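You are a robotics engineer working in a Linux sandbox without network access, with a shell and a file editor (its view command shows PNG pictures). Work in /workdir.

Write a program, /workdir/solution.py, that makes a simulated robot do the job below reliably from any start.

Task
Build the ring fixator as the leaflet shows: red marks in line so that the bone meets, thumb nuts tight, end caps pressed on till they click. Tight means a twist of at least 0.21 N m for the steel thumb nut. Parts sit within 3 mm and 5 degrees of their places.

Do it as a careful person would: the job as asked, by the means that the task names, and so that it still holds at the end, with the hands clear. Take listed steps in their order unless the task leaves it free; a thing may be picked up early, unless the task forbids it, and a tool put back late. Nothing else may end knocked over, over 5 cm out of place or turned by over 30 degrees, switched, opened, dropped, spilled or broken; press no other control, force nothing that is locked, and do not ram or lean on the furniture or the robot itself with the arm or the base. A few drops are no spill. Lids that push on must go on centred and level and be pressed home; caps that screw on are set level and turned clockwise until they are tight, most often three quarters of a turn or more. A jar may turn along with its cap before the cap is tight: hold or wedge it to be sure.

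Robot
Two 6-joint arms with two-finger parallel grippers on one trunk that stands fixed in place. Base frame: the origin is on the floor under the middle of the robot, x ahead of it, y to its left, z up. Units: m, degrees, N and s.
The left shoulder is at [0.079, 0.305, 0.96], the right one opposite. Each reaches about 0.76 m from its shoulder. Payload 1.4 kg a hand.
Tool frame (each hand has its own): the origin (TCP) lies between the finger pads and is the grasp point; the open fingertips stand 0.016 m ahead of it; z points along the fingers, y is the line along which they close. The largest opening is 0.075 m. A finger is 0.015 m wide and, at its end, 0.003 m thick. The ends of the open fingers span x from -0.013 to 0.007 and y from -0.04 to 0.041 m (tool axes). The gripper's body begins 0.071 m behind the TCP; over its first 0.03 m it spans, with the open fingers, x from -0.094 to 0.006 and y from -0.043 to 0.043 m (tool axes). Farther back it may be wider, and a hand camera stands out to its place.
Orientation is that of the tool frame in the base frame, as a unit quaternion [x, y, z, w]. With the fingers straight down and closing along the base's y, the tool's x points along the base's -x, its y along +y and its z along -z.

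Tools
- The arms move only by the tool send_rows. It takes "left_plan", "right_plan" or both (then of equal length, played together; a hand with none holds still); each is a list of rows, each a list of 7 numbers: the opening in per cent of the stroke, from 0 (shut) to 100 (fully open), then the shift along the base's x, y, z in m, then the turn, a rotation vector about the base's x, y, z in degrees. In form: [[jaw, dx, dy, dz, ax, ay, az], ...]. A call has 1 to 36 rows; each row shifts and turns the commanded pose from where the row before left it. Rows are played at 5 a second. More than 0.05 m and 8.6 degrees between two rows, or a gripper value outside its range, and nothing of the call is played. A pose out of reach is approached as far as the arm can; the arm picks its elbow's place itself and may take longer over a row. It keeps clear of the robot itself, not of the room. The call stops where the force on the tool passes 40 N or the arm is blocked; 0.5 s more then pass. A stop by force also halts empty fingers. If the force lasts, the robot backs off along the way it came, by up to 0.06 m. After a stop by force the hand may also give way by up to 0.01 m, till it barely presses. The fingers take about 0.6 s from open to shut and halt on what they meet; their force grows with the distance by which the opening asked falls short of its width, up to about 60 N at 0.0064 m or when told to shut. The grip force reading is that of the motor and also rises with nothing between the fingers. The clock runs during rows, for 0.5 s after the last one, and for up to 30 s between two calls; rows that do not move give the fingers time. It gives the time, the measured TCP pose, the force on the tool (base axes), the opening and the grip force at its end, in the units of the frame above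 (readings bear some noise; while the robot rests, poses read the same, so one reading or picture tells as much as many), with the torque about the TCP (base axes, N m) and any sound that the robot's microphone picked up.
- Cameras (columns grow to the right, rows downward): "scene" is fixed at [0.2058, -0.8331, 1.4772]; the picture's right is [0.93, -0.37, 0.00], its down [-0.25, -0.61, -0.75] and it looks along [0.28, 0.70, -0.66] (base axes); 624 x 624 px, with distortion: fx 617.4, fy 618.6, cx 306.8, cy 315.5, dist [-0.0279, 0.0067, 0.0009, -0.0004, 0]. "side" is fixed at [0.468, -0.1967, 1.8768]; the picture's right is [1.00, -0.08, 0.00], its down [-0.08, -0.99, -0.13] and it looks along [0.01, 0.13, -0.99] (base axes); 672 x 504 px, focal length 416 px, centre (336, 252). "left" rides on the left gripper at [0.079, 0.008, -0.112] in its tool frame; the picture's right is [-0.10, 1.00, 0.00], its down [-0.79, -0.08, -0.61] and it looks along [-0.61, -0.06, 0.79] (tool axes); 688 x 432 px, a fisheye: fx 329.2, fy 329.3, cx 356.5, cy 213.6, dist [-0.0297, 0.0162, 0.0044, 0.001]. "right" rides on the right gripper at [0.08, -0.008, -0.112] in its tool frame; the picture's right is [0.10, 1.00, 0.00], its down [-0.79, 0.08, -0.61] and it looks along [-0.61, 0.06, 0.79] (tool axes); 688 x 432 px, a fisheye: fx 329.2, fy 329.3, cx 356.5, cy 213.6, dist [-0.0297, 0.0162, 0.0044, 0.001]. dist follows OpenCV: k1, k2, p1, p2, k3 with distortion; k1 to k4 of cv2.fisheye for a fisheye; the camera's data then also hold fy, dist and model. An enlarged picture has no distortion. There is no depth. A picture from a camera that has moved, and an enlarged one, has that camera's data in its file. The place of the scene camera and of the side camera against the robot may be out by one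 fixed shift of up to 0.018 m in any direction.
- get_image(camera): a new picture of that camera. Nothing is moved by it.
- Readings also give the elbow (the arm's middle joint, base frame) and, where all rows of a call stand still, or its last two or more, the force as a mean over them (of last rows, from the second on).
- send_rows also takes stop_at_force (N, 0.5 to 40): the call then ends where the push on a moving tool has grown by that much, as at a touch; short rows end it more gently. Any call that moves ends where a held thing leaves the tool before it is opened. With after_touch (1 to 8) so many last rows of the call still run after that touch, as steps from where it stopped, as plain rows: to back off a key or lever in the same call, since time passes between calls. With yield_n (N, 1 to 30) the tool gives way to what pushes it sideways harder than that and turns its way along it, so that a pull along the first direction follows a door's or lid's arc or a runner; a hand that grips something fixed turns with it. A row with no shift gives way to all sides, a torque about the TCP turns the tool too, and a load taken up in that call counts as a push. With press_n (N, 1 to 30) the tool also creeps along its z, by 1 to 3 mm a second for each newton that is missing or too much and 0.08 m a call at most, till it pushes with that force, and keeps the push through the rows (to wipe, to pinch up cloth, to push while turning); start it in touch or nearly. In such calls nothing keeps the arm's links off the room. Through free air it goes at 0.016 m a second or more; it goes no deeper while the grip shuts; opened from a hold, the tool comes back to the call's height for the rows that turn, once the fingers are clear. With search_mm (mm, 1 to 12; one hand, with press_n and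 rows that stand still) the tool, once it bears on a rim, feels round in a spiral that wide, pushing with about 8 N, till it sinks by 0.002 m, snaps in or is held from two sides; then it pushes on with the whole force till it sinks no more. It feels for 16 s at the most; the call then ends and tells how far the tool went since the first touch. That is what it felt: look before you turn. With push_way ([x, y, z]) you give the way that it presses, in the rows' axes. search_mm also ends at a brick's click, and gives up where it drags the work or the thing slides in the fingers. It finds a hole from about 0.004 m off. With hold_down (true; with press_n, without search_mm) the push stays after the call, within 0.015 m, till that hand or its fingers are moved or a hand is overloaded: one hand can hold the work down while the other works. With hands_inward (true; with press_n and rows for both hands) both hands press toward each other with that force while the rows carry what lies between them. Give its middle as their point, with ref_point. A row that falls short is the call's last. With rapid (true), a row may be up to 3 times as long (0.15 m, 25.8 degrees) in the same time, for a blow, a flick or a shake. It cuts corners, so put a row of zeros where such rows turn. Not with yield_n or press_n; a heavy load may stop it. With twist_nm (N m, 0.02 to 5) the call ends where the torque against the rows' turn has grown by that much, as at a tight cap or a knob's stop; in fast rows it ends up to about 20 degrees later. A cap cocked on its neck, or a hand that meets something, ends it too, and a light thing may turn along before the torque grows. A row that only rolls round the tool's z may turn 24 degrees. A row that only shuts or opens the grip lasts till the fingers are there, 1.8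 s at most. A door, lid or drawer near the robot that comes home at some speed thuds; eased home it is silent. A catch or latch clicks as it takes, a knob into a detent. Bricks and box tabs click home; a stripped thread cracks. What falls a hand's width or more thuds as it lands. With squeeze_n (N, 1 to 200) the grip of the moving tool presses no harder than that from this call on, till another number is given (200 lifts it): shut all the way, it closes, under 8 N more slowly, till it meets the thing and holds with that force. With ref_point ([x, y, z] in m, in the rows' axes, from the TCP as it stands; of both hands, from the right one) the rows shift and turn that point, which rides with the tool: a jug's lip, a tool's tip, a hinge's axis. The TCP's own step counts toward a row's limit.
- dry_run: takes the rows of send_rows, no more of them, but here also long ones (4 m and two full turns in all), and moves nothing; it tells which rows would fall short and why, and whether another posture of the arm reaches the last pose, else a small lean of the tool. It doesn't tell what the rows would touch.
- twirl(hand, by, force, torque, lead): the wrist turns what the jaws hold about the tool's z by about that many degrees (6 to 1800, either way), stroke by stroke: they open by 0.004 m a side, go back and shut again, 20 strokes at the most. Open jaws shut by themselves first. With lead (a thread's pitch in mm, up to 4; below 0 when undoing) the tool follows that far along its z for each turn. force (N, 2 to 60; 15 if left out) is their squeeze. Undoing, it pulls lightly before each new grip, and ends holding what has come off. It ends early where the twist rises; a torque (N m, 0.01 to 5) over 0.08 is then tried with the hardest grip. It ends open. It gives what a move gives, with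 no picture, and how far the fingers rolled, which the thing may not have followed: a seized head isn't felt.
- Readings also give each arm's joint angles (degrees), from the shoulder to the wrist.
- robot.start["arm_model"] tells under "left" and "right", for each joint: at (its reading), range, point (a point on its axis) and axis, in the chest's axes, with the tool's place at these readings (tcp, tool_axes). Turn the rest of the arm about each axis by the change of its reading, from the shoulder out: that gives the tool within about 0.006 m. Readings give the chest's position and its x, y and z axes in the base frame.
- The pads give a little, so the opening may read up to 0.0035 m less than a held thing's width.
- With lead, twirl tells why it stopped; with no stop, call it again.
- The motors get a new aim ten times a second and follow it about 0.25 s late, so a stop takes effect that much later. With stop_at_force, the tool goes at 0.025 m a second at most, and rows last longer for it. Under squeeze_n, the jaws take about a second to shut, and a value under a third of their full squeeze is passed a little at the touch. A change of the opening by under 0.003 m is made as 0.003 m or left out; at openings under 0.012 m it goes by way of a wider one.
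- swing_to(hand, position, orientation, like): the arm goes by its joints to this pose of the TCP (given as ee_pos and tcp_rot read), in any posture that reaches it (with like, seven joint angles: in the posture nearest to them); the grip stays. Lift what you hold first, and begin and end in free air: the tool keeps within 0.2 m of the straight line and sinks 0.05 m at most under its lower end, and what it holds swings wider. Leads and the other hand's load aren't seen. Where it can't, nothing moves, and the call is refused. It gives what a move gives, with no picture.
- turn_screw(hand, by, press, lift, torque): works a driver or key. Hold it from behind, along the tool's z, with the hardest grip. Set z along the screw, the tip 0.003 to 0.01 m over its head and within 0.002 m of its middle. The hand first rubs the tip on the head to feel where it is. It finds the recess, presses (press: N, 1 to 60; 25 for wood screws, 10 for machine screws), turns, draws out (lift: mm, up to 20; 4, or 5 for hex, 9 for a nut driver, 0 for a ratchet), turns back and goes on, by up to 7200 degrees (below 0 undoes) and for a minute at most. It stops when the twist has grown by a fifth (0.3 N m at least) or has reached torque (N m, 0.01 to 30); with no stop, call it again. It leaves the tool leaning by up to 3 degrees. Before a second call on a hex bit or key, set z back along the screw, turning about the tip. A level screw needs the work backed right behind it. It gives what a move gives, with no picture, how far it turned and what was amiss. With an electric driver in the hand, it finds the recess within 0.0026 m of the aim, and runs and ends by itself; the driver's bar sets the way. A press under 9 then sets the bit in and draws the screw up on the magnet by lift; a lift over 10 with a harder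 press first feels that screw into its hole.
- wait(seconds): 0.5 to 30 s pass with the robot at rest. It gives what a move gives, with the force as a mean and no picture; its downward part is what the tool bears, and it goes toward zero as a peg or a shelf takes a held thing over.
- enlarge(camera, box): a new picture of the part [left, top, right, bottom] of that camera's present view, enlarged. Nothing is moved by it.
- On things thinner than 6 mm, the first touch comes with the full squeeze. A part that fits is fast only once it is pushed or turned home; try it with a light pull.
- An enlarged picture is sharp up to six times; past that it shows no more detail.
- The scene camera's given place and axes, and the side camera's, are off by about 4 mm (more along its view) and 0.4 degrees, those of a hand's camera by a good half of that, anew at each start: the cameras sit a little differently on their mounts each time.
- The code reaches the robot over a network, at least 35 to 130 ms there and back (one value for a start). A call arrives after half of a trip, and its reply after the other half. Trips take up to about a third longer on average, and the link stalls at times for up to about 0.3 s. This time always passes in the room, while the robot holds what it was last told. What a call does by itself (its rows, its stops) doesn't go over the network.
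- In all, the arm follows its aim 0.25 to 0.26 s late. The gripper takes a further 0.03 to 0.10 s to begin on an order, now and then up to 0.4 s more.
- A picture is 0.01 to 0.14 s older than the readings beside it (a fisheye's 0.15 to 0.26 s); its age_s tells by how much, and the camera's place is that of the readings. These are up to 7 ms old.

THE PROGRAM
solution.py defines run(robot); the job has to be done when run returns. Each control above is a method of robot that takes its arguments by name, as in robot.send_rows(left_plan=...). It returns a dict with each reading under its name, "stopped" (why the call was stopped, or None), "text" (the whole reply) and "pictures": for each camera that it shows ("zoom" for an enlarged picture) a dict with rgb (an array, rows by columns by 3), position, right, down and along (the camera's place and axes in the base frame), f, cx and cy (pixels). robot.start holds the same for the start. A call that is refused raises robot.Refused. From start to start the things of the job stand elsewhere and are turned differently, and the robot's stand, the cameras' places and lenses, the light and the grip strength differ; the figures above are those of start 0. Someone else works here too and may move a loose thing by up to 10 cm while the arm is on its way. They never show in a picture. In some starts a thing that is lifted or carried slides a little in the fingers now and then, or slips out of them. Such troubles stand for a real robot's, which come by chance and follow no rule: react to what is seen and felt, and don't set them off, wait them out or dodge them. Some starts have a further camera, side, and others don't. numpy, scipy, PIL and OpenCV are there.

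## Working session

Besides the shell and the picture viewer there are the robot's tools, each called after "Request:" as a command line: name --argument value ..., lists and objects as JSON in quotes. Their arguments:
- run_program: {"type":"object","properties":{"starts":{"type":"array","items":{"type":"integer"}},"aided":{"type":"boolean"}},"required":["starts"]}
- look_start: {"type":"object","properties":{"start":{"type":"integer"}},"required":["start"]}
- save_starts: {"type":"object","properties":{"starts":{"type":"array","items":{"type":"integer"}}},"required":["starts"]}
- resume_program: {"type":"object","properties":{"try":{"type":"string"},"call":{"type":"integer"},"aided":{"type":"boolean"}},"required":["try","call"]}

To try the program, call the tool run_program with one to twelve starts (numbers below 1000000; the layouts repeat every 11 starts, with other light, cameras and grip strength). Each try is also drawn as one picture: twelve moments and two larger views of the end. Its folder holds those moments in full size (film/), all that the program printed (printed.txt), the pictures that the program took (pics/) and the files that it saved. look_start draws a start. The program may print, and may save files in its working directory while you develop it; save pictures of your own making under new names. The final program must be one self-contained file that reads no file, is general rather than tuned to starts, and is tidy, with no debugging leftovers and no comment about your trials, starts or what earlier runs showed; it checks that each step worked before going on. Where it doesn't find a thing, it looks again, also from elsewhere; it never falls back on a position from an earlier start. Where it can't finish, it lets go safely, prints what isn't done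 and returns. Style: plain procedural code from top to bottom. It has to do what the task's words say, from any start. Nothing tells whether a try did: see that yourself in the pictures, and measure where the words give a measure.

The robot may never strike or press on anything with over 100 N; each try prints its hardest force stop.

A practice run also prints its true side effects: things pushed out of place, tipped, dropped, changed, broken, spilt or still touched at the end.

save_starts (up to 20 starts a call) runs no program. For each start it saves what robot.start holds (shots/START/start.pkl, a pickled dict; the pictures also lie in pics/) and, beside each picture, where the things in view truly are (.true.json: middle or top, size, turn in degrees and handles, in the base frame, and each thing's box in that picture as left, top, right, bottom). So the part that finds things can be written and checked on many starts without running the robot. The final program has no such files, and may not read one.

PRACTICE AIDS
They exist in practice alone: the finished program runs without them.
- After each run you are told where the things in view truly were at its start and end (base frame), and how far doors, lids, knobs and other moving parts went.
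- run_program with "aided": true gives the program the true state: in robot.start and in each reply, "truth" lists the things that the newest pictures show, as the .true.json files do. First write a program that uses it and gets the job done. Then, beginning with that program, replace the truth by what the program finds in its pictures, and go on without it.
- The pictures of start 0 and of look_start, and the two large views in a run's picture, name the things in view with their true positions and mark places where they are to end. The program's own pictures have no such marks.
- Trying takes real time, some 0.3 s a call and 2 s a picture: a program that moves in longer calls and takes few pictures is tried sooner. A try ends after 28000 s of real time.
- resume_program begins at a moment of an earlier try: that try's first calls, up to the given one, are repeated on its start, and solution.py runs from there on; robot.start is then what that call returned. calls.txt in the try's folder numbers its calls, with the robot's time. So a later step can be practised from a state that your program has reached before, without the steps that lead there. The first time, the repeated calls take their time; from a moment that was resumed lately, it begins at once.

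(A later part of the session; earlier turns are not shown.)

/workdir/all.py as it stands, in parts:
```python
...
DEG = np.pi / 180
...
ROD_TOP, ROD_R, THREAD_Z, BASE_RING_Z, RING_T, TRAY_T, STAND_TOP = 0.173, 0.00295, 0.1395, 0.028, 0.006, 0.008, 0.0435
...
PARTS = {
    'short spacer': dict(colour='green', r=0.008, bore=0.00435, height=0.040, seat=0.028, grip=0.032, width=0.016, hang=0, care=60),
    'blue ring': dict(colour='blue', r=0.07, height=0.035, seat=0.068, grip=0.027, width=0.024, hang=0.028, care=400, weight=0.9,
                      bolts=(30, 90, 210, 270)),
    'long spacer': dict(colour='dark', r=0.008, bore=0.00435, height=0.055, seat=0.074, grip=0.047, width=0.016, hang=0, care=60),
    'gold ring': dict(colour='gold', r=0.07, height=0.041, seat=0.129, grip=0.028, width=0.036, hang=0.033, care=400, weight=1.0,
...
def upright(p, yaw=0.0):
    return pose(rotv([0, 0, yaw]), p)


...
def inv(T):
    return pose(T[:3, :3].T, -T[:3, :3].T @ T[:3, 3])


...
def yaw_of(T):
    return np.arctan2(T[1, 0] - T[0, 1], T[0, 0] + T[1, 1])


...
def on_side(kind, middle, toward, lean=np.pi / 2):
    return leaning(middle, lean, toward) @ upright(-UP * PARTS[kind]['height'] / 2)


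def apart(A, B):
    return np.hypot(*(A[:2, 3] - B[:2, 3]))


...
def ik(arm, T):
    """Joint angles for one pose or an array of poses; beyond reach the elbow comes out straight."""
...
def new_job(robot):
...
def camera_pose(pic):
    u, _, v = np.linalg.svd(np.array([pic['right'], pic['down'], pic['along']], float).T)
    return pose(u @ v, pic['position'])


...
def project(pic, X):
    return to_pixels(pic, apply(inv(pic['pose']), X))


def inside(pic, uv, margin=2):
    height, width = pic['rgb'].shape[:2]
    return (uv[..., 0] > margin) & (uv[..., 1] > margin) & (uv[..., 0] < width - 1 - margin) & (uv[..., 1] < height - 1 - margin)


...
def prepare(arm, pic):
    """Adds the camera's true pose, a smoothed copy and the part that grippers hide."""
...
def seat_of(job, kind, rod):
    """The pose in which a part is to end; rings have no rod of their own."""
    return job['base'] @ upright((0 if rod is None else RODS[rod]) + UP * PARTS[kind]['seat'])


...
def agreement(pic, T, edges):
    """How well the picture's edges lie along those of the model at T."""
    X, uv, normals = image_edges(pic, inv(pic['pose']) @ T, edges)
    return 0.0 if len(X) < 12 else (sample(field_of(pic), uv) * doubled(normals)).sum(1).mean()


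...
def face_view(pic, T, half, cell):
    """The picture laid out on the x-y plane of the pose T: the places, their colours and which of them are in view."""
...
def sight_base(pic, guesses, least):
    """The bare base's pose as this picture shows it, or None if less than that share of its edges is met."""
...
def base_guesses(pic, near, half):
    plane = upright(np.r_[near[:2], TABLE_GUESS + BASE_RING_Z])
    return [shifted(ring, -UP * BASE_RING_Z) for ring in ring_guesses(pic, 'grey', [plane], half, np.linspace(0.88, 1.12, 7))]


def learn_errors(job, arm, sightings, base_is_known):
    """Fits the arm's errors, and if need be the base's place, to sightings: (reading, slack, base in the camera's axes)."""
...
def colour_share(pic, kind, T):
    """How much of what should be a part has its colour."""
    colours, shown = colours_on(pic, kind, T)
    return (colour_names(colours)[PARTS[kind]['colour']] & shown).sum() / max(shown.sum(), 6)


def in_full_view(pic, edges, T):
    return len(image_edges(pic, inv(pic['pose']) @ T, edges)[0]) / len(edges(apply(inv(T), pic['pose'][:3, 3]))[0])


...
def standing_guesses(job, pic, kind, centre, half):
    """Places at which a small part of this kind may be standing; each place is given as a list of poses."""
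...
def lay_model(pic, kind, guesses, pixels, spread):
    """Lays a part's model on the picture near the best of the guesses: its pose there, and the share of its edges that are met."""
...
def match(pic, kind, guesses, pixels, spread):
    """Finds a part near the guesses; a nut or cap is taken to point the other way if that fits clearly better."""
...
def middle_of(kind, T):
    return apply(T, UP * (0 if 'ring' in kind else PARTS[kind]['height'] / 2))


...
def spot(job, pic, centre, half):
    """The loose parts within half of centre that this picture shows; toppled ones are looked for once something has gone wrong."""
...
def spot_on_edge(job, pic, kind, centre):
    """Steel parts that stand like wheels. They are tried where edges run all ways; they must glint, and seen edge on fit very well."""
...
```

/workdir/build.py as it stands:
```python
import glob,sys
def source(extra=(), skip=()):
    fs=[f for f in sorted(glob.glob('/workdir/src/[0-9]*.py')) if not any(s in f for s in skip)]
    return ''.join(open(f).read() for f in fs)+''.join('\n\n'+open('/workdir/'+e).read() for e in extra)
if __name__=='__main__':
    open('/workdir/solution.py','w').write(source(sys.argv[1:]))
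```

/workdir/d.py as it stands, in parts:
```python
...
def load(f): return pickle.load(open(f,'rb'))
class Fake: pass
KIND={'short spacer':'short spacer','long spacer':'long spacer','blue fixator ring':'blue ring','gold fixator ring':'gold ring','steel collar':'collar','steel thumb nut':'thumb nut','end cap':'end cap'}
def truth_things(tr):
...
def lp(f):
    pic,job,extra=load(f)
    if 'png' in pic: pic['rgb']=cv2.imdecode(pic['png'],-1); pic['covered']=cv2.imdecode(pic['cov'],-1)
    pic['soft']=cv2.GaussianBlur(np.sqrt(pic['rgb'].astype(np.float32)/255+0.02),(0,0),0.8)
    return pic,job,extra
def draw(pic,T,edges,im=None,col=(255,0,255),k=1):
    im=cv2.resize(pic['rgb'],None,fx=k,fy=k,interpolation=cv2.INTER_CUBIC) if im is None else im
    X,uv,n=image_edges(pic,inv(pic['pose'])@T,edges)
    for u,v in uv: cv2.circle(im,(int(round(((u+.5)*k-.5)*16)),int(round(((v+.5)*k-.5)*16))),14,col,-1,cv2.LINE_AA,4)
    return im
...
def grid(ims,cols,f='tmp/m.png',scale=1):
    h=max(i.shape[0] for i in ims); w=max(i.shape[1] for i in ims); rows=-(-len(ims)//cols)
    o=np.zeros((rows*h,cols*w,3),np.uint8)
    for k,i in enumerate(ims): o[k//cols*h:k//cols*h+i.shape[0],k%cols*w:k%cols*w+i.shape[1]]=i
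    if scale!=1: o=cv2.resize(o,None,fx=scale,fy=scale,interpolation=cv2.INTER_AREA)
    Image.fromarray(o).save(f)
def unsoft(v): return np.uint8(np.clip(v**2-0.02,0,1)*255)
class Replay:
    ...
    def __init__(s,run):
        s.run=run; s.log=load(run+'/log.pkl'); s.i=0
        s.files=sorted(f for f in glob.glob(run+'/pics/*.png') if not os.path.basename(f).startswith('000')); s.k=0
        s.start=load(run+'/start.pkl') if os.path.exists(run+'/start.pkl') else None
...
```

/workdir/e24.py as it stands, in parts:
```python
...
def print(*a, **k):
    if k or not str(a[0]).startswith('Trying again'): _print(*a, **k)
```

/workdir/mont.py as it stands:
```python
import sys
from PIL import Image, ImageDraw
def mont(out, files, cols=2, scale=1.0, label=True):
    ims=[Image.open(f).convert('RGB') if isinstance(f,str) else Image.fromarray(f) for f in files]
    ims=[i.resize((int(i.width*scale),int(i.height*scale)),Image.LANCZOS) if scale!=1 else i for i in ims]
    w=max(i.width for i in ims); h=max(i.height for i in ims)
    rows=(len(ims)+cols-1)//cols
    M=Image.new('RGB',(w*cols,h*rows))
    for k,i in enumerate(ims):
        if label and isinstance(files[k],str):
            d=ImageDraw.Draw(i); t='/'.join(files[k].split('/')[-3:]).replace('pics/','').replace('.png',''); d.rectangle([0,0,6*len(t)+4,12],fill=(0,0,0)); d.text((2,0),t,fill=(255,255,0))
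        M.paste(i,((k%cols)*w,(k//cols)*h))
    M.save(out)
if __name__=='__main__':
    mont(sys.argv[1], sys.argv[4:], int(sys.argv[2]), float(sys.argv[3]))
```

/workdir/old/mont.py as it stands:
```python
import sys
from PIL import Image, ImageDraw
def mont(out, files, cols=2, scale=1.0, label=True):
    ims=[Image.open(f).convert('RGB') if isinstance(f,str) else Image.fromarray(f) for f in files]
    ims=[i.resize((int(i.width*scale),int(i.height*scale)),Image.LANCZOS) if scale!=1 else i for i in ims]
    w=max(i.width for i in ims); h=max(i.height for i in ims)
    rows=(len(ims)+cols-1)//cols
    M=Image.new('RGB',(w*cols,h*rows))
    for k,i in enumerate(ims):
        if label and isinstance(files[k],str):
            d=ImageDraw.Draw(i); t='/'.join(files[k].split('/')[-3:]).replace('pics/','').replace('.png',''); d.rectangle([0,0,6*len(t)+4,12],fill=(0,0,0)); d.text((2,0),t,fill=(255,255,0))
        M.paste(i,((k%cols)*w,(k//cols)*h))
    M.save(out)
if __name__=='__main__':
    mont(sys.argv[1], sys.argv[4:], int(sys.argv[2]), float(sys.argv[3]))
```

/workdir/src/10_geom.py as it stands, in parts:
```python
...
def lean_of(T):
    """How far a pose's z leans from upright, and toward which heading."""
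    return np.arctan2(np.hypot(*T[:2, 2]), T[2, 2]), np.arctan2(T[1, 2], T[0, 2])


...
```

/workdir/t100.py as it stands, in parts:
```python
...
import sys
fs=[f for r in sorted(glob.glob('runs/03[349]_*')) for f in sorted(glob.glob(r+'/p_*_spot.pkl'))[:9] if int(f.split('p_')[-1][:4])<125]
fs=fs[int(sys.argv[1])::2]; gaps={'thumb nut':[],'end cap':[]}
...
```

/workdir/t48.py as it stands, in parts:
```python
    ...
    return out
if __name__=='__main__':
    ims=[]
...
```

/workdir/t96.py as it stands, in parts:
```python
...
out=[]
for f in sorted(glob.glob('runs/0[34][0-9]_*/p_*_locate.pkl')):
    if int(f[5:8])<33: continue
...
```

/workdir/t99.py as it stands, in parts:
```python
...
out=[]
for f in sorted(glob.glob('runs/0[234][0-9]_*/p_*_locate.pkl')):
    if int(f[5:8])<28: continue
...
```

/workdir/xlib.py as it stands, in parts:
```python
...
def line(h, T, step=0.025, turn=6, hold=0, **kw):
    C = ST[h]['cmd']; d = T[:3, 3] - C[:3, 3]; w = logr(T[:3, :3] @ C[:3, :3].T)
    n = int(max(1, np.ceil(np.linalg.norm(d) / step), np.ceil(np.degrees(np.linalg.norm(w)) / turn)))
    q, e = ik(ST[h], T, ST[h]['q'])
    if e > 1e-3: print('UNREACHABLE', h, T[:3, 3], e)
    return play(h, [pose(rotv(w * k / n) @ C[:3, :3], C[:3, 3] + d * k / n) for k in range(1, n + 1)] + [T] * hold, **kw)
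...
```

View /workdir/runs/042_start128/film.png

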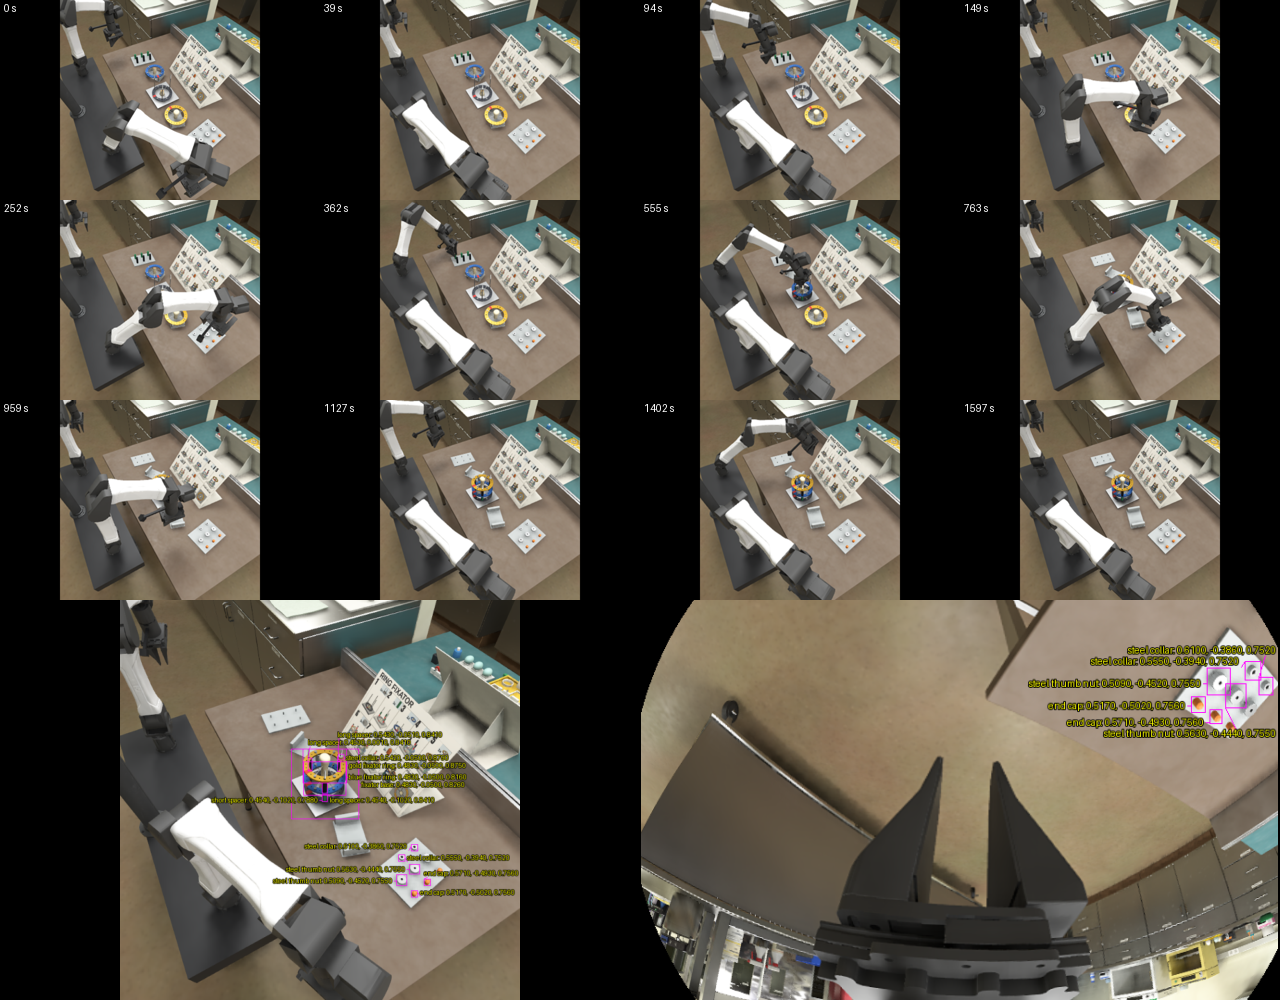

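```bash
cd /workdir; ls runs/042_start128/pics/*.png | sed -n '24,80p' | xargs -n1 basename | tr '\n' ' '; cat > t101.py <<'E'
from d import *
import sys
run=sys.argv[1]; a,b=int(sys.argv[2]),int(sys.argv[3]); size=int(sys.argv[4]); cols=int(sys.argv[5])
fs=[f for f in sorted(glob.glob(run+'/pics/*.png'),key=lambda f:int(os.path.basename(f).split('_')[0])) if a<=int(os.path.basename(f).split('_')[0])<=b]
ims=[]
for f in fs:
    im=np.array(Image.open(f).convert('RGB')); s=size/max(im.shape[:2]); im=cv2.resize(im,None,fx=s,fy=s,interpolation=cv2.INTER_AREA)
    cv2.putText(im,os.path.basename(f)[:-4],(2,14),0,0.5,(255,255,0)); ims.append(im)
print(len(ims)); grid(ims,cols)
E
python3 t101.py runs/042_start128 54 100 300 6
```

```text
046_zoom.png 049_zoom.png 051_zoom.png 054_zoom.png 056_zoom.png 059_zoom.png 061_zoom.png 064_zoom.png 066_zoom.png 069_zoom.png 073_zoom.png 075_zoom.png 078_zoom.png 080_zoom.png 083_zoom.png 085_zoom.png 088_zoom.png 090_zoom.png 094_zoom.png 097_zoom.png 099_zoom.png 102_zoom.png 106_zoom.png 110_zoom.png 114_zoom.png 118_zoom.png 121_zoom.png 124_zoom.png 126_zoom.png 128_zoom.png 132_zoom.png 134_zoom.png 137_zoom.png 139_zoom.png 141_zoom.png 143_zoom.png 146_zoom.png 148_zoom.png 150_zoom.png 152_zoom.png 156_zoom.png 158_zoom.png 160_zoom.png 163_zoom.png 166_zoom.png 169_zoom.png 171_zoom.png 173_zoom.png 176_zoom.png 179_zoom.png 181_zoom.png 184_zoom.png 186_zoom.png 188_zoom.png 190_zoom.png 196_zoom.png 200_zoom.png 18
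```

View /workdir/tmp/m.png

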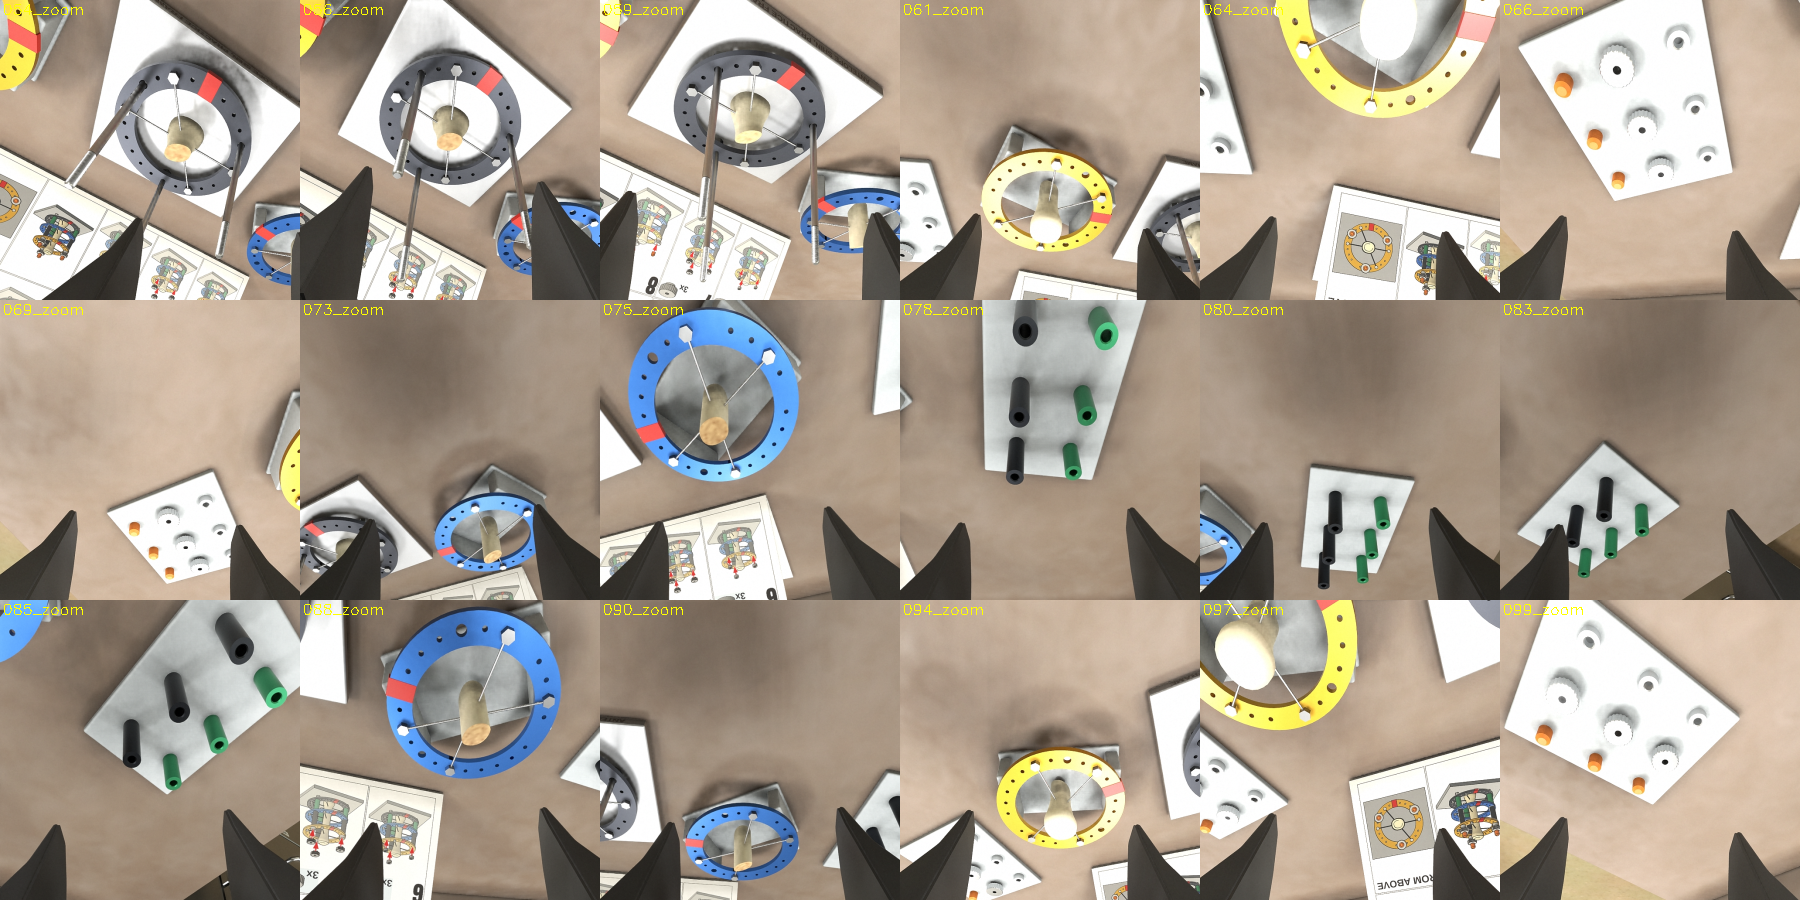

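```bash
cd /workdir; cat runs/042_start128/pics/066_zoom.json; cat > t102.py <<'E'
from d import *
ims=[np.array(Image.open('runs/042_start128/pics/%s_zoom.png'%n).convert('RGB')) for n in ('066','099')]
print(ims[0].shape); grid(ims,2)
E
python3 t102.py; ls runs/042_start128/pics | grep -c png; ls shots | head -50 | tr '\n' ' '
```

```text
{"position": [0.394, -0.3947, 1.0302], "right": [0.2081, 0.9781, -0.0087], "down": [0.5588, -0.1115, 0.8217], "along": [0.8028, -0.1759, -0.5697], "f": 729.9, "cx": 351.7, "cy": 605.2, "age_s": 0.209}(688, 688, 3)
235
0 1 10 2 3 4 5 6 7 8 9 
```

View /workdir/tmp/m.png

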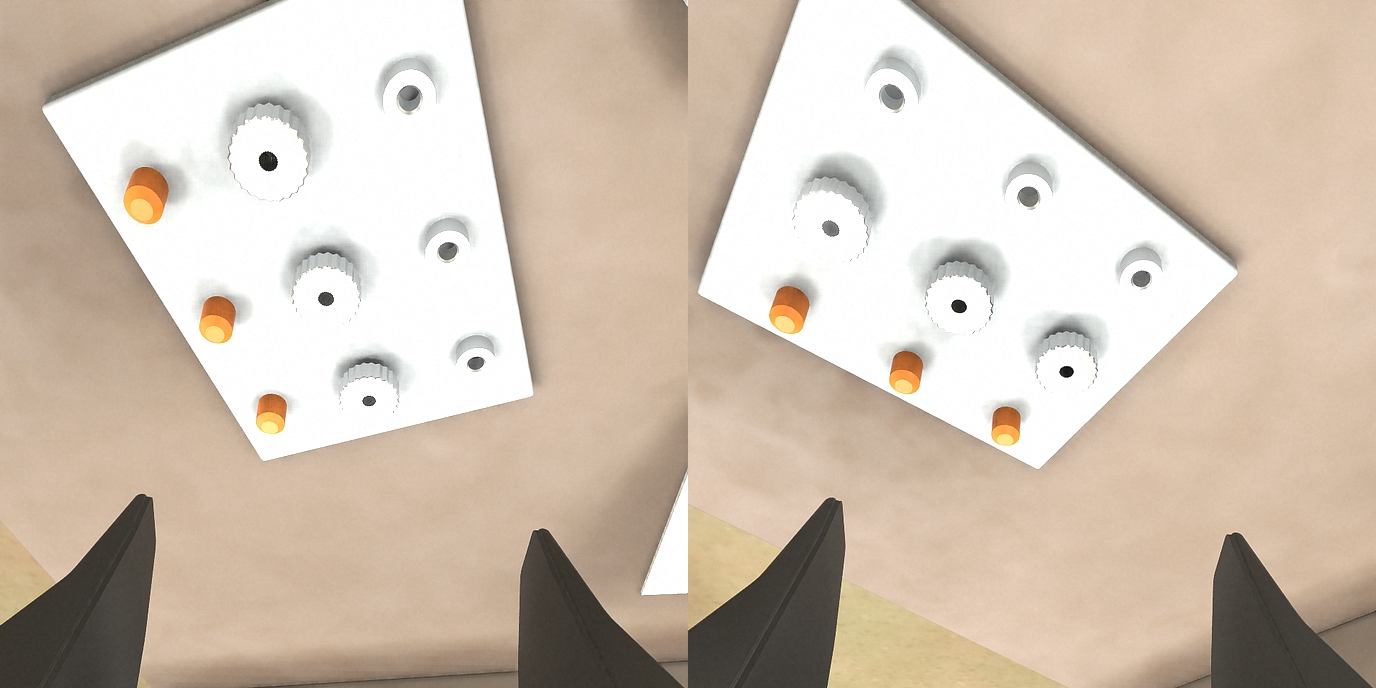

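```bash
cd /workdir; ls runs/042_start124/film runs/042_start135/film | tr '\n' ' '; ls runs/042_start124/pics/*.png | sed 's#.*/##' | sort -n | tail -150 | tr '\n' ' ' | cut -c1-600; cat > t103.py <<'E'
from d import *
import sys
def pics(run): return sorted(glob.glob(run+'/pics/*.png'),key=lambda f:int(os.path.basename(f).split('_')[0]))
def rd(f):
    p={k:(np.array(v) if isinstance(v,list) else v) for k,v in json.load(open(f[:-4]+'.json')).items()}
    p['rgb']=np.array(Image.open(f).convert('RGB')); return p
if __name__=='__main__':
  ims=[]
  for run,P in (('runs/042_start124',[0.514,-0.347,0.753]),('runs/042_start135',[0.554,-0.222,0.752])):
    n=0
    for f in pics(run)[::-1]:
        p=rd(f); p['pose']=camera_pose(p); uv=project(p,np.array([P]))
        if inside(p,uv,120)[0] and n<6 and (n==0 or np.linalg.norm(p['position']-last)>0.05):
            u,v=uv[0].astype(int); h=int(p['f']*0.07/np.linalg.norm(p['position']-P)); last=p['position']
            im=cv2.copyMakeBorder(p['rgb'],h,h,h,h,cv2.BORDER_CONSTANT)[v:v+2*h,u:u+2*h]; im=cv2.resize(im,(300,300),interpolation=cv2.INTER_CUBIC)
            cv2.putText(im,os.path.basename(f)[:-4],(2,14),0,0.5,(255,255,0)); ims.append(im); n+=1
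  grid(ims,6)
E
python3 t103.py
```

```text
runs/042_start124/film: 00_0s.png 01_97s.png 02_207s.png 03_502s.png 04_865s.png 05_1203s.png 06_1832s.png 07_2425s.png 08_3026s.png 09_3734s.png 10_4400s.png 11_5226s.png  runs/042_start135/film: 00_0s.png 01_74s.png 02_209s.png 03_401s.png 04_763s.png 05_1045s.png 06_1599s.png 07_2230s.png 08_2753s.png 09_3240s.png 10_4023s.png 11_4656s.png 1180_zoom.png 1182_zoom.png 1184_zoom.png 1187_zoom.png 1190_zoom.png 1192_zoom.png 1194_zoom.png 1196_zoom.png 1198_zoom.png 1200_zoom.png 1204_zoom.png 1206_zoom.png 1208_zoom.png 1211_zoom.png 1213_zoom.png 1215_zoom.png 1217_zoom.png 1219_zoom.png 1221_zoom.png 1223_zoom.png 1226_zoom.png 1229_zoom.png 1231_zoom.png 1233_zoom.png 1235_zoom.png 1237_zoom.png 1239_zoom.png 1241_zoom.png 1243_zoom.png 1247_zoom.png 1249_zoom.png 1251_zoom.png 1253_zoom.png 1255_zoom.png 1257_zoom.png 1260_zoom.png 1262_zoom.png 1264_zoom.png 1266_zoom.png 1270_zoom.png 1272_zoom.png 1274_zoom.png 1276_zoom.pn
```

View /workdir/tmp/m.png

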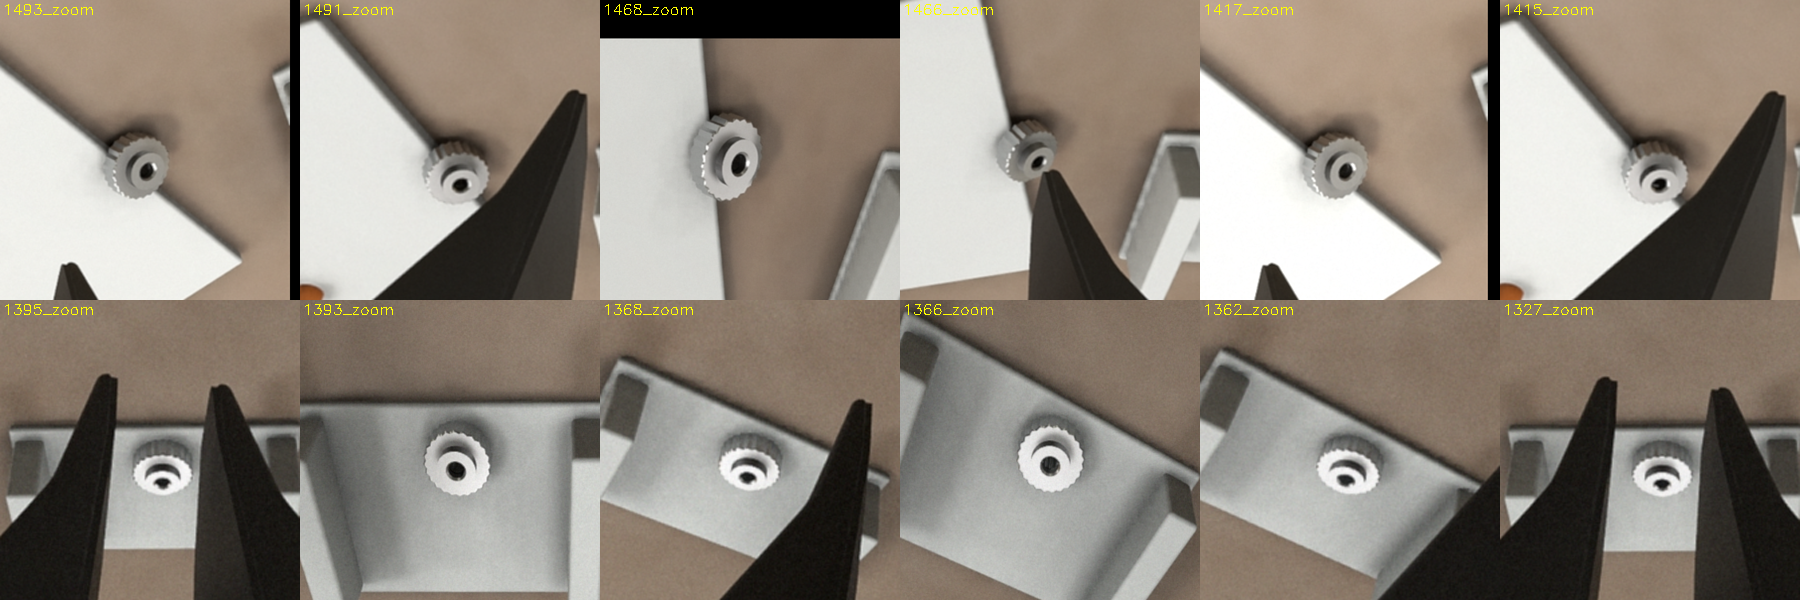

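Request:
save_starts --starts '[124,128,135]'

```text
shots/124: start.pkl, pics/000_scene.true.json, pics/000_right.true.json, pics/000_left.true.json, pics/000_side.true.json
shots/128: start.pkl, pics/000_scene.true.json, pics/000_right.true.json, pics/000_left.true.json, pics/000_side.true.json
shots/135: start.pkl, pics/000_scene.true.json, pics/000_right.true.json, pics/000_left.true.json, pics/000_side.true.json
```

```bash
cd /workdir; cat > rec.py <<'E'
from t103 import *
def which(job,p):
    def bad(arm):
        q=ik(arm,camera_pose(p)@inv(arm['mount'])); return np.linalg.norm(p['position'][:2]-arm['root'][:2])
    return job['arms'][p['hand']]
def rebuild(run,s):
    """Calibration from a clean try's own pictures."""
    r=Fake(); r.start=load('shots/%d/start.pkl'%s); job=new_job(r); best=[]
    for f in glob.glob('shots/%d/pics/*.true.json'%s):
        t=json.load(open(f))['things']
        if len(t)>len(best): best=t
    base,things=truth_things(best); job['base']=base; job['truth']=things
    fs=[f for f in pics(run) if not os.path.basename(f).startswith('000')][:34]; hand='left'; S={'left':[],'right':[]}
    for f in fs:
        if f.endswith('right.png'): hand='right'
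        arm=job['arms'][hand]; arm['opening']=0.075
        if not f.endswith('zoom.png'):
            pic=prepare(arm,rd(f)); g=base_guesses(pic,base[:3,3],0.16); continue
        if len(S[hand])>=10: continue
        pic=prepare(arm,rd(f)); found=sight_base(pic,(g if len(S[hand])<2 else [])+[job['base']],0.6)
        if found is not None:
            S[hand].append((pic['read'],0.0,inv(pic['pose'])@found)); learn_errors(job,arm,S[hand],True)
    for arm in job['arms'].values(): arm['doubt']=0.012; arm['opening']=0.04
    print(run,{h:len(v) for h,v in S.items()}); job['robot']=None
    return job
def picture(job,run,n,hand,opening=0.04):
    arm=job['arms'][hand]; arm['opening']=opening; return prepare(arm,rd('%s/pics/%03d_zoom.png'%(run,n)))
if __name__=='__main__':
    for s in (124,128,135): pickle.dump(rebuild('runs/042_start%d'%s,s),open('tmp/job%d.pkl'%s,'wb'))
    print([ (t['name']) for f in glob.glob('shots/135/pics/*side.true.json') for t in json.load(open(f))['things']])
E
time python3 rec.py; cat > t104.py <<'E'
from rec import *
job=load('tmp/job128.pkl'); run='runs/042_start128'
for n in (66,69,99):
    pic=picture(job,run,n,'right',0.075); c=np.array([0.56,-0.44,0.76])
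    for kind in ('collar','thumb nut','end cap'):
        G=standing_guesses(job,pic,kind,c,0.16); out=[]
        for poses in G:
            T,s=match(pic,kind,poses,12,0.002)
            d=min(apart(T,t['pose']) for t in job['truth'] if t['kind']==kind)
            if d<0.01 or s>0.55: out.append((round(d*1000),round(float(s),2),round(float(colour_share(pic,kind,T)),2)))
        print(n,kind,len(G),out)
E
python3 t104.py
```

```text
runs/042_start124 {'left': 10, 'right': 10}
runs/042_start128 {'left': 10, 'right': 10}
runs/042_start135 {'left': 10, 'right': 10}
['fixator base', 'blue fixator ring', 'gold fixator ring', 'long spacer', 'short spacer', 'steel collar', 'long spacer', 'short spacer', 'steel collar', 'long spacer', 'short spacer', 'steel collar', 'steel thumb nut', 'end cap', 'steel thumb nut', 'end cap']
66 collar 8 [(1, 0.68, 1.0), (2, 0.65, 1.0), (2, 0.63, 1.0)]
66 thumb nut 8 [(2, 0.86, 1.0), (6, 0.38, 1.0), (2, 0.8, 1.0), (5, 0.42, 1.0), (3, 0.7, 1.0)]
66 end cap 5 [(1, 0.94, 1.0), (1, 0.97, 0.96), (0, 0.98, 1.0), (0, 0.95, 1.0), (1, 0.97, 0.96)]
69 collar 8 [(3, 0.62, 1.0), (3, 0.63, 1.0), (47, 0.56, 1.0), (51, 0.57, 1.0)]
69 thumb nut 8 [(0, 0.82, 1.0), (2, 0.75, 1.0), (13, 0.58, 1.0), (2, 0.77, 1.0), (5, 0.76, 1.0), (9, 0.84, 1.0)]
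69 end cap 5 [(4, 0.95, 0.92), (2, 0.96, 0.92), (6, 0.96, 0.75), (2, 0.96, 0.92), (1, 0.96, 0.92)]
99 collar 8 [(3, 0.62, 1.0), (2, 0.59, 1.0), (2, 0.68, 1.0)]
99 thumb nut 8 [(1, 0.8, 1.0), (1, 0.71, 1.0), (3, 0.77, 1.0), (8, 0.38, 1.0)]
99 end cap 6 [(2, 0.95, 1.0), (4, 0.97, 1.0), (2, 0.95, 1.0), (1, 0.95, 1.0), (3, 0.96, 1.0), (1, 0.96, 1.0)]
real	0m30.782s
user	0m28.895s
sys	0m0.422s
```

```bash
cd /workdir; cat > t105.py <<'E'
from d import *
ims=[]; seen_=set()
for r in sorted(glob.glob('runs/0[34][0-9]_*'),reverse=True):
    s=int(r.split('start')[1])%11
    for f in sorted(glob.glob(r+'/p_*_spot.pkl')):
        if int(f.split('p_')[-1][:4])<250: continue
        pic,job,ex=load(f)
        if not any(t['kind']=='gold ring' and t['placed'] for t in job['things']): continue
        for k,S in enumerate(job['stands']):
            side=int(S[1,3]>job['base'][1,3])
            if (s,side) in seen_ or np.hypot(*(ex['centre']-S[:3,3])[:2])>0.13: continue
            pic,job,ex=lp(f); X,v,ok=face_view(pic,upright(np.r_[S[:2,3],job['table']+STAND_TOP]),0.1,0.0008)
            if ok.mean()<0.9: continue
            seen_.add((s,side)); im=unsoft(v).copy(); a=yaw_of(S)
            cv2.line(im,(125,125),(int(125+70*np.cos(a)),int(125+70*np.sin(a))),(255,0,0))
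            for q in range(0,251,25): cv2.line(im,(q,122),(q,128),(0,0,255)); cv2.line(im,(122,q),(128,q),(0,0,255))
            cv2.putText(im,'L%d s%d yaw %.0f'%(s,side,a/DEG),(2,14),0,0.5,(255,255,0)); ims.append(im)
print(len(ims)); grid(ims,6)
E
timeout 570 python3 t105.py
```

```text
4
```

View /workdir/tmp/m.png

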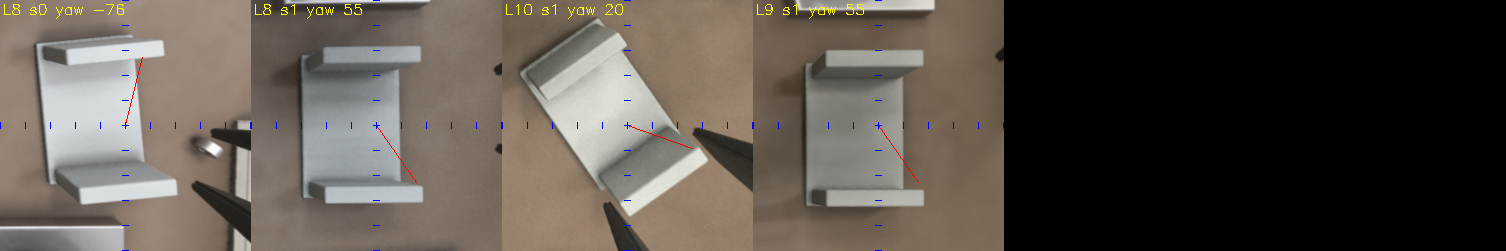

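```bash
cd /workdir; cat > t106.py <<'E'
from d import *
ims={}
for r in sorted(glob.glob('runs/03[349]_*')+glob.glob('runs/041_*'),reverse=True):
    s=int(r.split('start')[1])%11
    for f in sorted(glob.glob(r+'/p_*_locate.pkl'))[6:18]:
        pic,job,ex=load(f); kind=ex.get('kind','')
        if 'ring' not in kind or (kind,s) in ims: continue
        S=ex['T']; pic,job,ex=lp(f); pic['covered'][:]=0
        X,v,ok=face_view(pic,upright(np.r_[S[:2,3],job['table']+STAND_TOP-0.003],yaw_of(S)),0.1,0.0008)
        im=unsoft(v).copy()*ok[...,None]; cv2.putText(im,'L%d yaw %.0f'%(s,yaw_of(S)/DEG),(2,14),0,0.5,(255,255,0)); ims[kind,s]=im
print(len(ims)); grid([ims[k] for k in sorted(ims)],6)
E
timeout 570 python3 t106.py
```

```text
22
```

View /workdir/tmp/m.png

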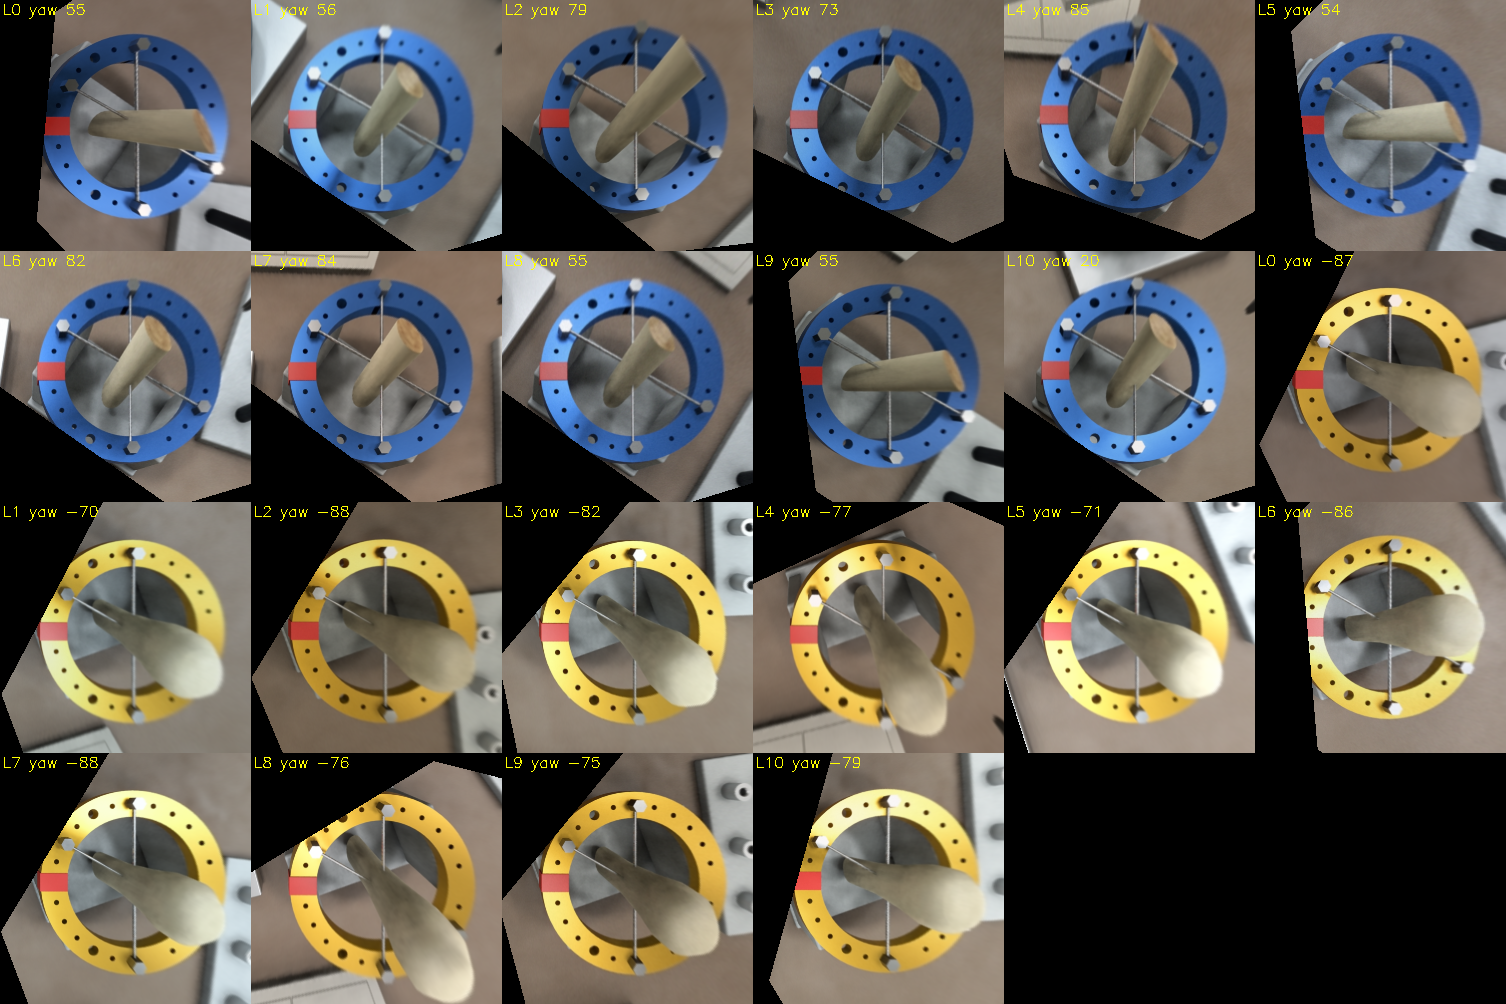

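```bash
cd /workdir; cat > t107.py <<'E'
from rec import *
def state(s):
    job=load('tmp/job%d.pkl'%s); things=[]
    for t in job['truth']:
        if 'ring' in t['kind']: job['stands'].append(t['pose'].copy())
        if 'spacer' in t['kind']: job['pegs'].append(t['pose'].copy())
        job['used'].append(t['pose'])
    for kind in PARTS:
        for rod in ([None] if 'ring' in kind else range(3)):
            if kind=='end cap' or (kind=='thumb nut' and rod==2): continue
            things.append(dict(kind=kind,pose=seat_of(job,kind,rod),placed=True,rod=rod,share=1,fast=True))
    things+=[dict(t,share=0.95,fast=False) for t in job['truth'] if t['kind']=='end cap']
    job['things']=things; job['failed']=[upright([0.3,0.3,0.9])]
    return job
CASES=((124,[0.514,-0.347,0.753],(1493,1491,1468,1417,1415)),(135,[0.554,-0.222,0.752],(1393,1368,1366,1362,1327)))
def show(t): return (t['kind'],round(float(t['share']),2),middle_of(t['kind'],t['pose']).round(3).tolist(),(np.array(lean_of(t['pose']))/DEG).round().tolist())
if __name__=='__main__':
  for s,P,ns in CASES:
    job=state(s); run='runs/042_start%d'%s
    for n in ns:
        pic=picture(job,run,n,'right',0.042); c=np.r_[P[:2],0.76]; t0=time.time()
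        a=[t for t in spot(job,pic,c,0.16) if t['kind']!='end cap']; t1=time.time(); b=spot_on_edge(job,pic,'thumb nut',c)
        print(s,n,[show(t) for t in a],'|',[show(t) for t in b],round(t1-t0,1),round(time.time()-t1,1),flush=True)
E
python3 t107.py; sed -n '/^def leaning/,/^def upside_down/p' src/10_geom.py
```

```text
124 1493 [] | [] 3.0 10.9
124 1491 [] | [] 3.0 15.8
124 1468 [] | [] 2.9 15.3
124 1417 [] | [] 2.9 8.2
124 1415 [] | [] 2.8 16.2
135 1393 [('long spacer', 0.46, [0.706, -0.24, 0.754], [87.0, 162.0])] | [] 2.8 19.1
135 1368 [('long spacer', 0.55, [0.538, -0.182, 0.754], [92.0, 0.0]), ('long spacer', 0.51, [0.558, -0.112, 0.754], [83.0, 20.0]), ('long spacer', 0.49, [0.618, -0.089, 0.754], [90.0, 22.0])] | [] 3.1 15.3
135 1366 [('long spacer', 0.49, [0.713, -0.192, 0.754], [95.0, -4.0]), ('long spacer', 0.48, [0.7, -0.131, 0.754], [97.0, 36.0])] | [] 2.6 17.3
135 1362 [('long spacer', 0.48, [0.475, -0.153, 0.754], [99.0, 21.0]), ('long spacer', 0.44, [0.507, -0.152, 0.754], [80.0, 180.0])] | [] 3.2 12.6
135 1327 [('thumb nut', 0.88, [0.546, -0.218, 0.756], [0.0, 0.0]), ('long spacer', 0.47, [0.542, -0.185, 0.754], [91.0, 8.0])] | [] 2.9 21.3
def leaning(p, lean, toward):
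    return pose(rotv(polar(lean, toward + np.pi / 2)), p)


def is_upright(T):
    return T[2, 2] > np.cos(4 * DEG)


def is_plumb(T):
    """Upright or upside down."""
    return abs(T[2, 2]) > np.cos(4 * DEG)


def upside_down(kind, T):
```

```bash
cd /workdir; cat > t108.py <<'E'
from t107 import *
ims=[]; kind='thumb nut'
for s,P,ns in CASES:
    job=state(s); run='runs/042_start%d'%s
    for n in ns:
        pic=picture(job,run,n,'right',0.042); res=[]
        for lean,a in [(180,0),(0,0)]+[(l,a) for l in (155,25) for a in range(0,360,45)]:
            T,sh=lay_model(pic,kind,[on_side(kind,np.array(P),a*DEG,lean*DEG)],20,0.004)
            res.append((sh+2*agreement(pic,T,nut_edges),sh,agreement(pic,T,nut_edges),colour_share(pic,kind,T),lean,a,T))
        res.sort(key=lambda r:-r[0])
        print(s,n,['%.2f sh %.2f ag %.2f col %.2f from %d %d to %s'%(r[:6]+((np.array(lean_of(r[6]))/DEG).round(),)) for r in res[:3]],'whole %.2f'%in_full_view(pic,nut_edges,res[0][6]))
        T=res[0][6]; u,v=project(pic,np.array([P]))[0].astype(int); h=int(pic['f']*0.03/np.linalg.norm(pic['pose'][:3,3]-P)); k=4
        im=draw(pic,T,nut_edges,k=k); im=cv2.copyMakeBorder(im,h*k,h*k,h*k,h*k,0)[v*k:(v+2*h)*k,u*k:(u+2*h)*k]; ims.append(cv2.resize(im,(340,340),interpolation=cv2.INTER_AREA))
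grid(ims,5)
E
python3 t108.py
```

```text
124 1493 ['1.89 sh 0.74 ag 0.58 col 1.00 from 155 270 to [151. -83.]', '1.89 sh 0.74 ag 0.58 col 1.00 from 155 315 to [151. -82.]', '1.68 sh 0.74 ag 0.47 col 1.00 from 25 135 to [ 37. 153.]'] whole 1.00
124 1491 ['1.79 sh 0.77 ag 0.51 col 1.00 from 155 270 to [149. -81.]', '1.77 sh 0.74 ag 0.52 col 1.00 from 155 225 to [151. -85.]', '1.71 sh 0.73 ag 0.49 col 1.00 from 155 315 to [150. -79.]'] whole 1.00
124 1468 ['1.89 sh 0.74 ag 0.57 col 1.00 from 155 270 to [152. -82.]', '1.88 sh 0.72 ag 0.58 col 1.00 from 155 315 to [152. -81.]', '1.70 sh 0.73 ag 0.49 col 1.00 from 25 90 to [29. 96.]'] whole 1.00
124 1417 ['1.89 sh 0.74 ag 0.58 col 1.00 from 155 270 to [151. -83.]', '1.86 sh 0.71 ag 0.57 col 1.00 from 155 315 to [151. -82.]', '1.74 sh 0.74 ag 0.50 col 1.00 from 25 180 to [ 37. 158.]'] whole 1.00
124 1415 ['1.79 sh 0.74 ag 0.53 col 1.00 from 155 270 to [150. -83.]', '1.70 sh 0.76 ag 0.47 col 1.00 from 25 90 to [28. 94.]', '1.63 sh 0.68 ag 0.47 col 1.00 from 155 315 to [150. -79.]'] whole 1.00
135 1393 ['2.06 sh 0.66 ag 0.70 col 1.00 from 0 0 to [0. 0.]', '1.98 sh 0.65 ag 0.66 col 1.00 from 155 180 to [179. -90.]', '1.97 sh 0.65 ag 0.66 col 1.00 from 180 0 to [180. -23.]'] whole 1.00
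135 1368 ['0.00 sh 0.00 ag 0.00 col 0.00 from 180 0 to [180.  -0.]', '0.00 sh 0.00 ag 0.00 col 0.00 from 0 0 to [0. 0.]', '0.00 sh 0.00 ag 0.00 col 0.00 from 155 0 to [155.  -0.]'] whole 0.02
135 1366 ['2.12 sh 0.74 ag 0.69 col 1.00 from 25 315 to [ 5. -8.]', '2.08 sh 0.69 ag 0.69 col 1.00 from 0 0 to [0. 0.]', '1.97 sh 0.65 ag 0.66 col 1.00 from 25 225 to [  25. -165.]'] whole 1.00
135 1362 ['2.15 sh 0.79 ag 0.68 col 1.00 from 155 135 to [177. 135.]', '2.06 sh 0.76 ag 0.65 col 1.00 from 155 315 to [175. -86.]', '1.98 sh 0.74 ag 0.62 col 1.00 from 180 0 to [180. -47.]'] whole 0.64
135 1327 ['2.09 sh 0.82 ag 0.64 col 1.00 from 180 0 to [180. -39.]', '2.07 sh 0.82 ag 0.63 col 1.00 from 155 225 to [ 178. -119.]', '2.07 sh 0.87 ag 0.60 col 1.00 from 0 0 to [0. 0.]'] whole 1.00
```

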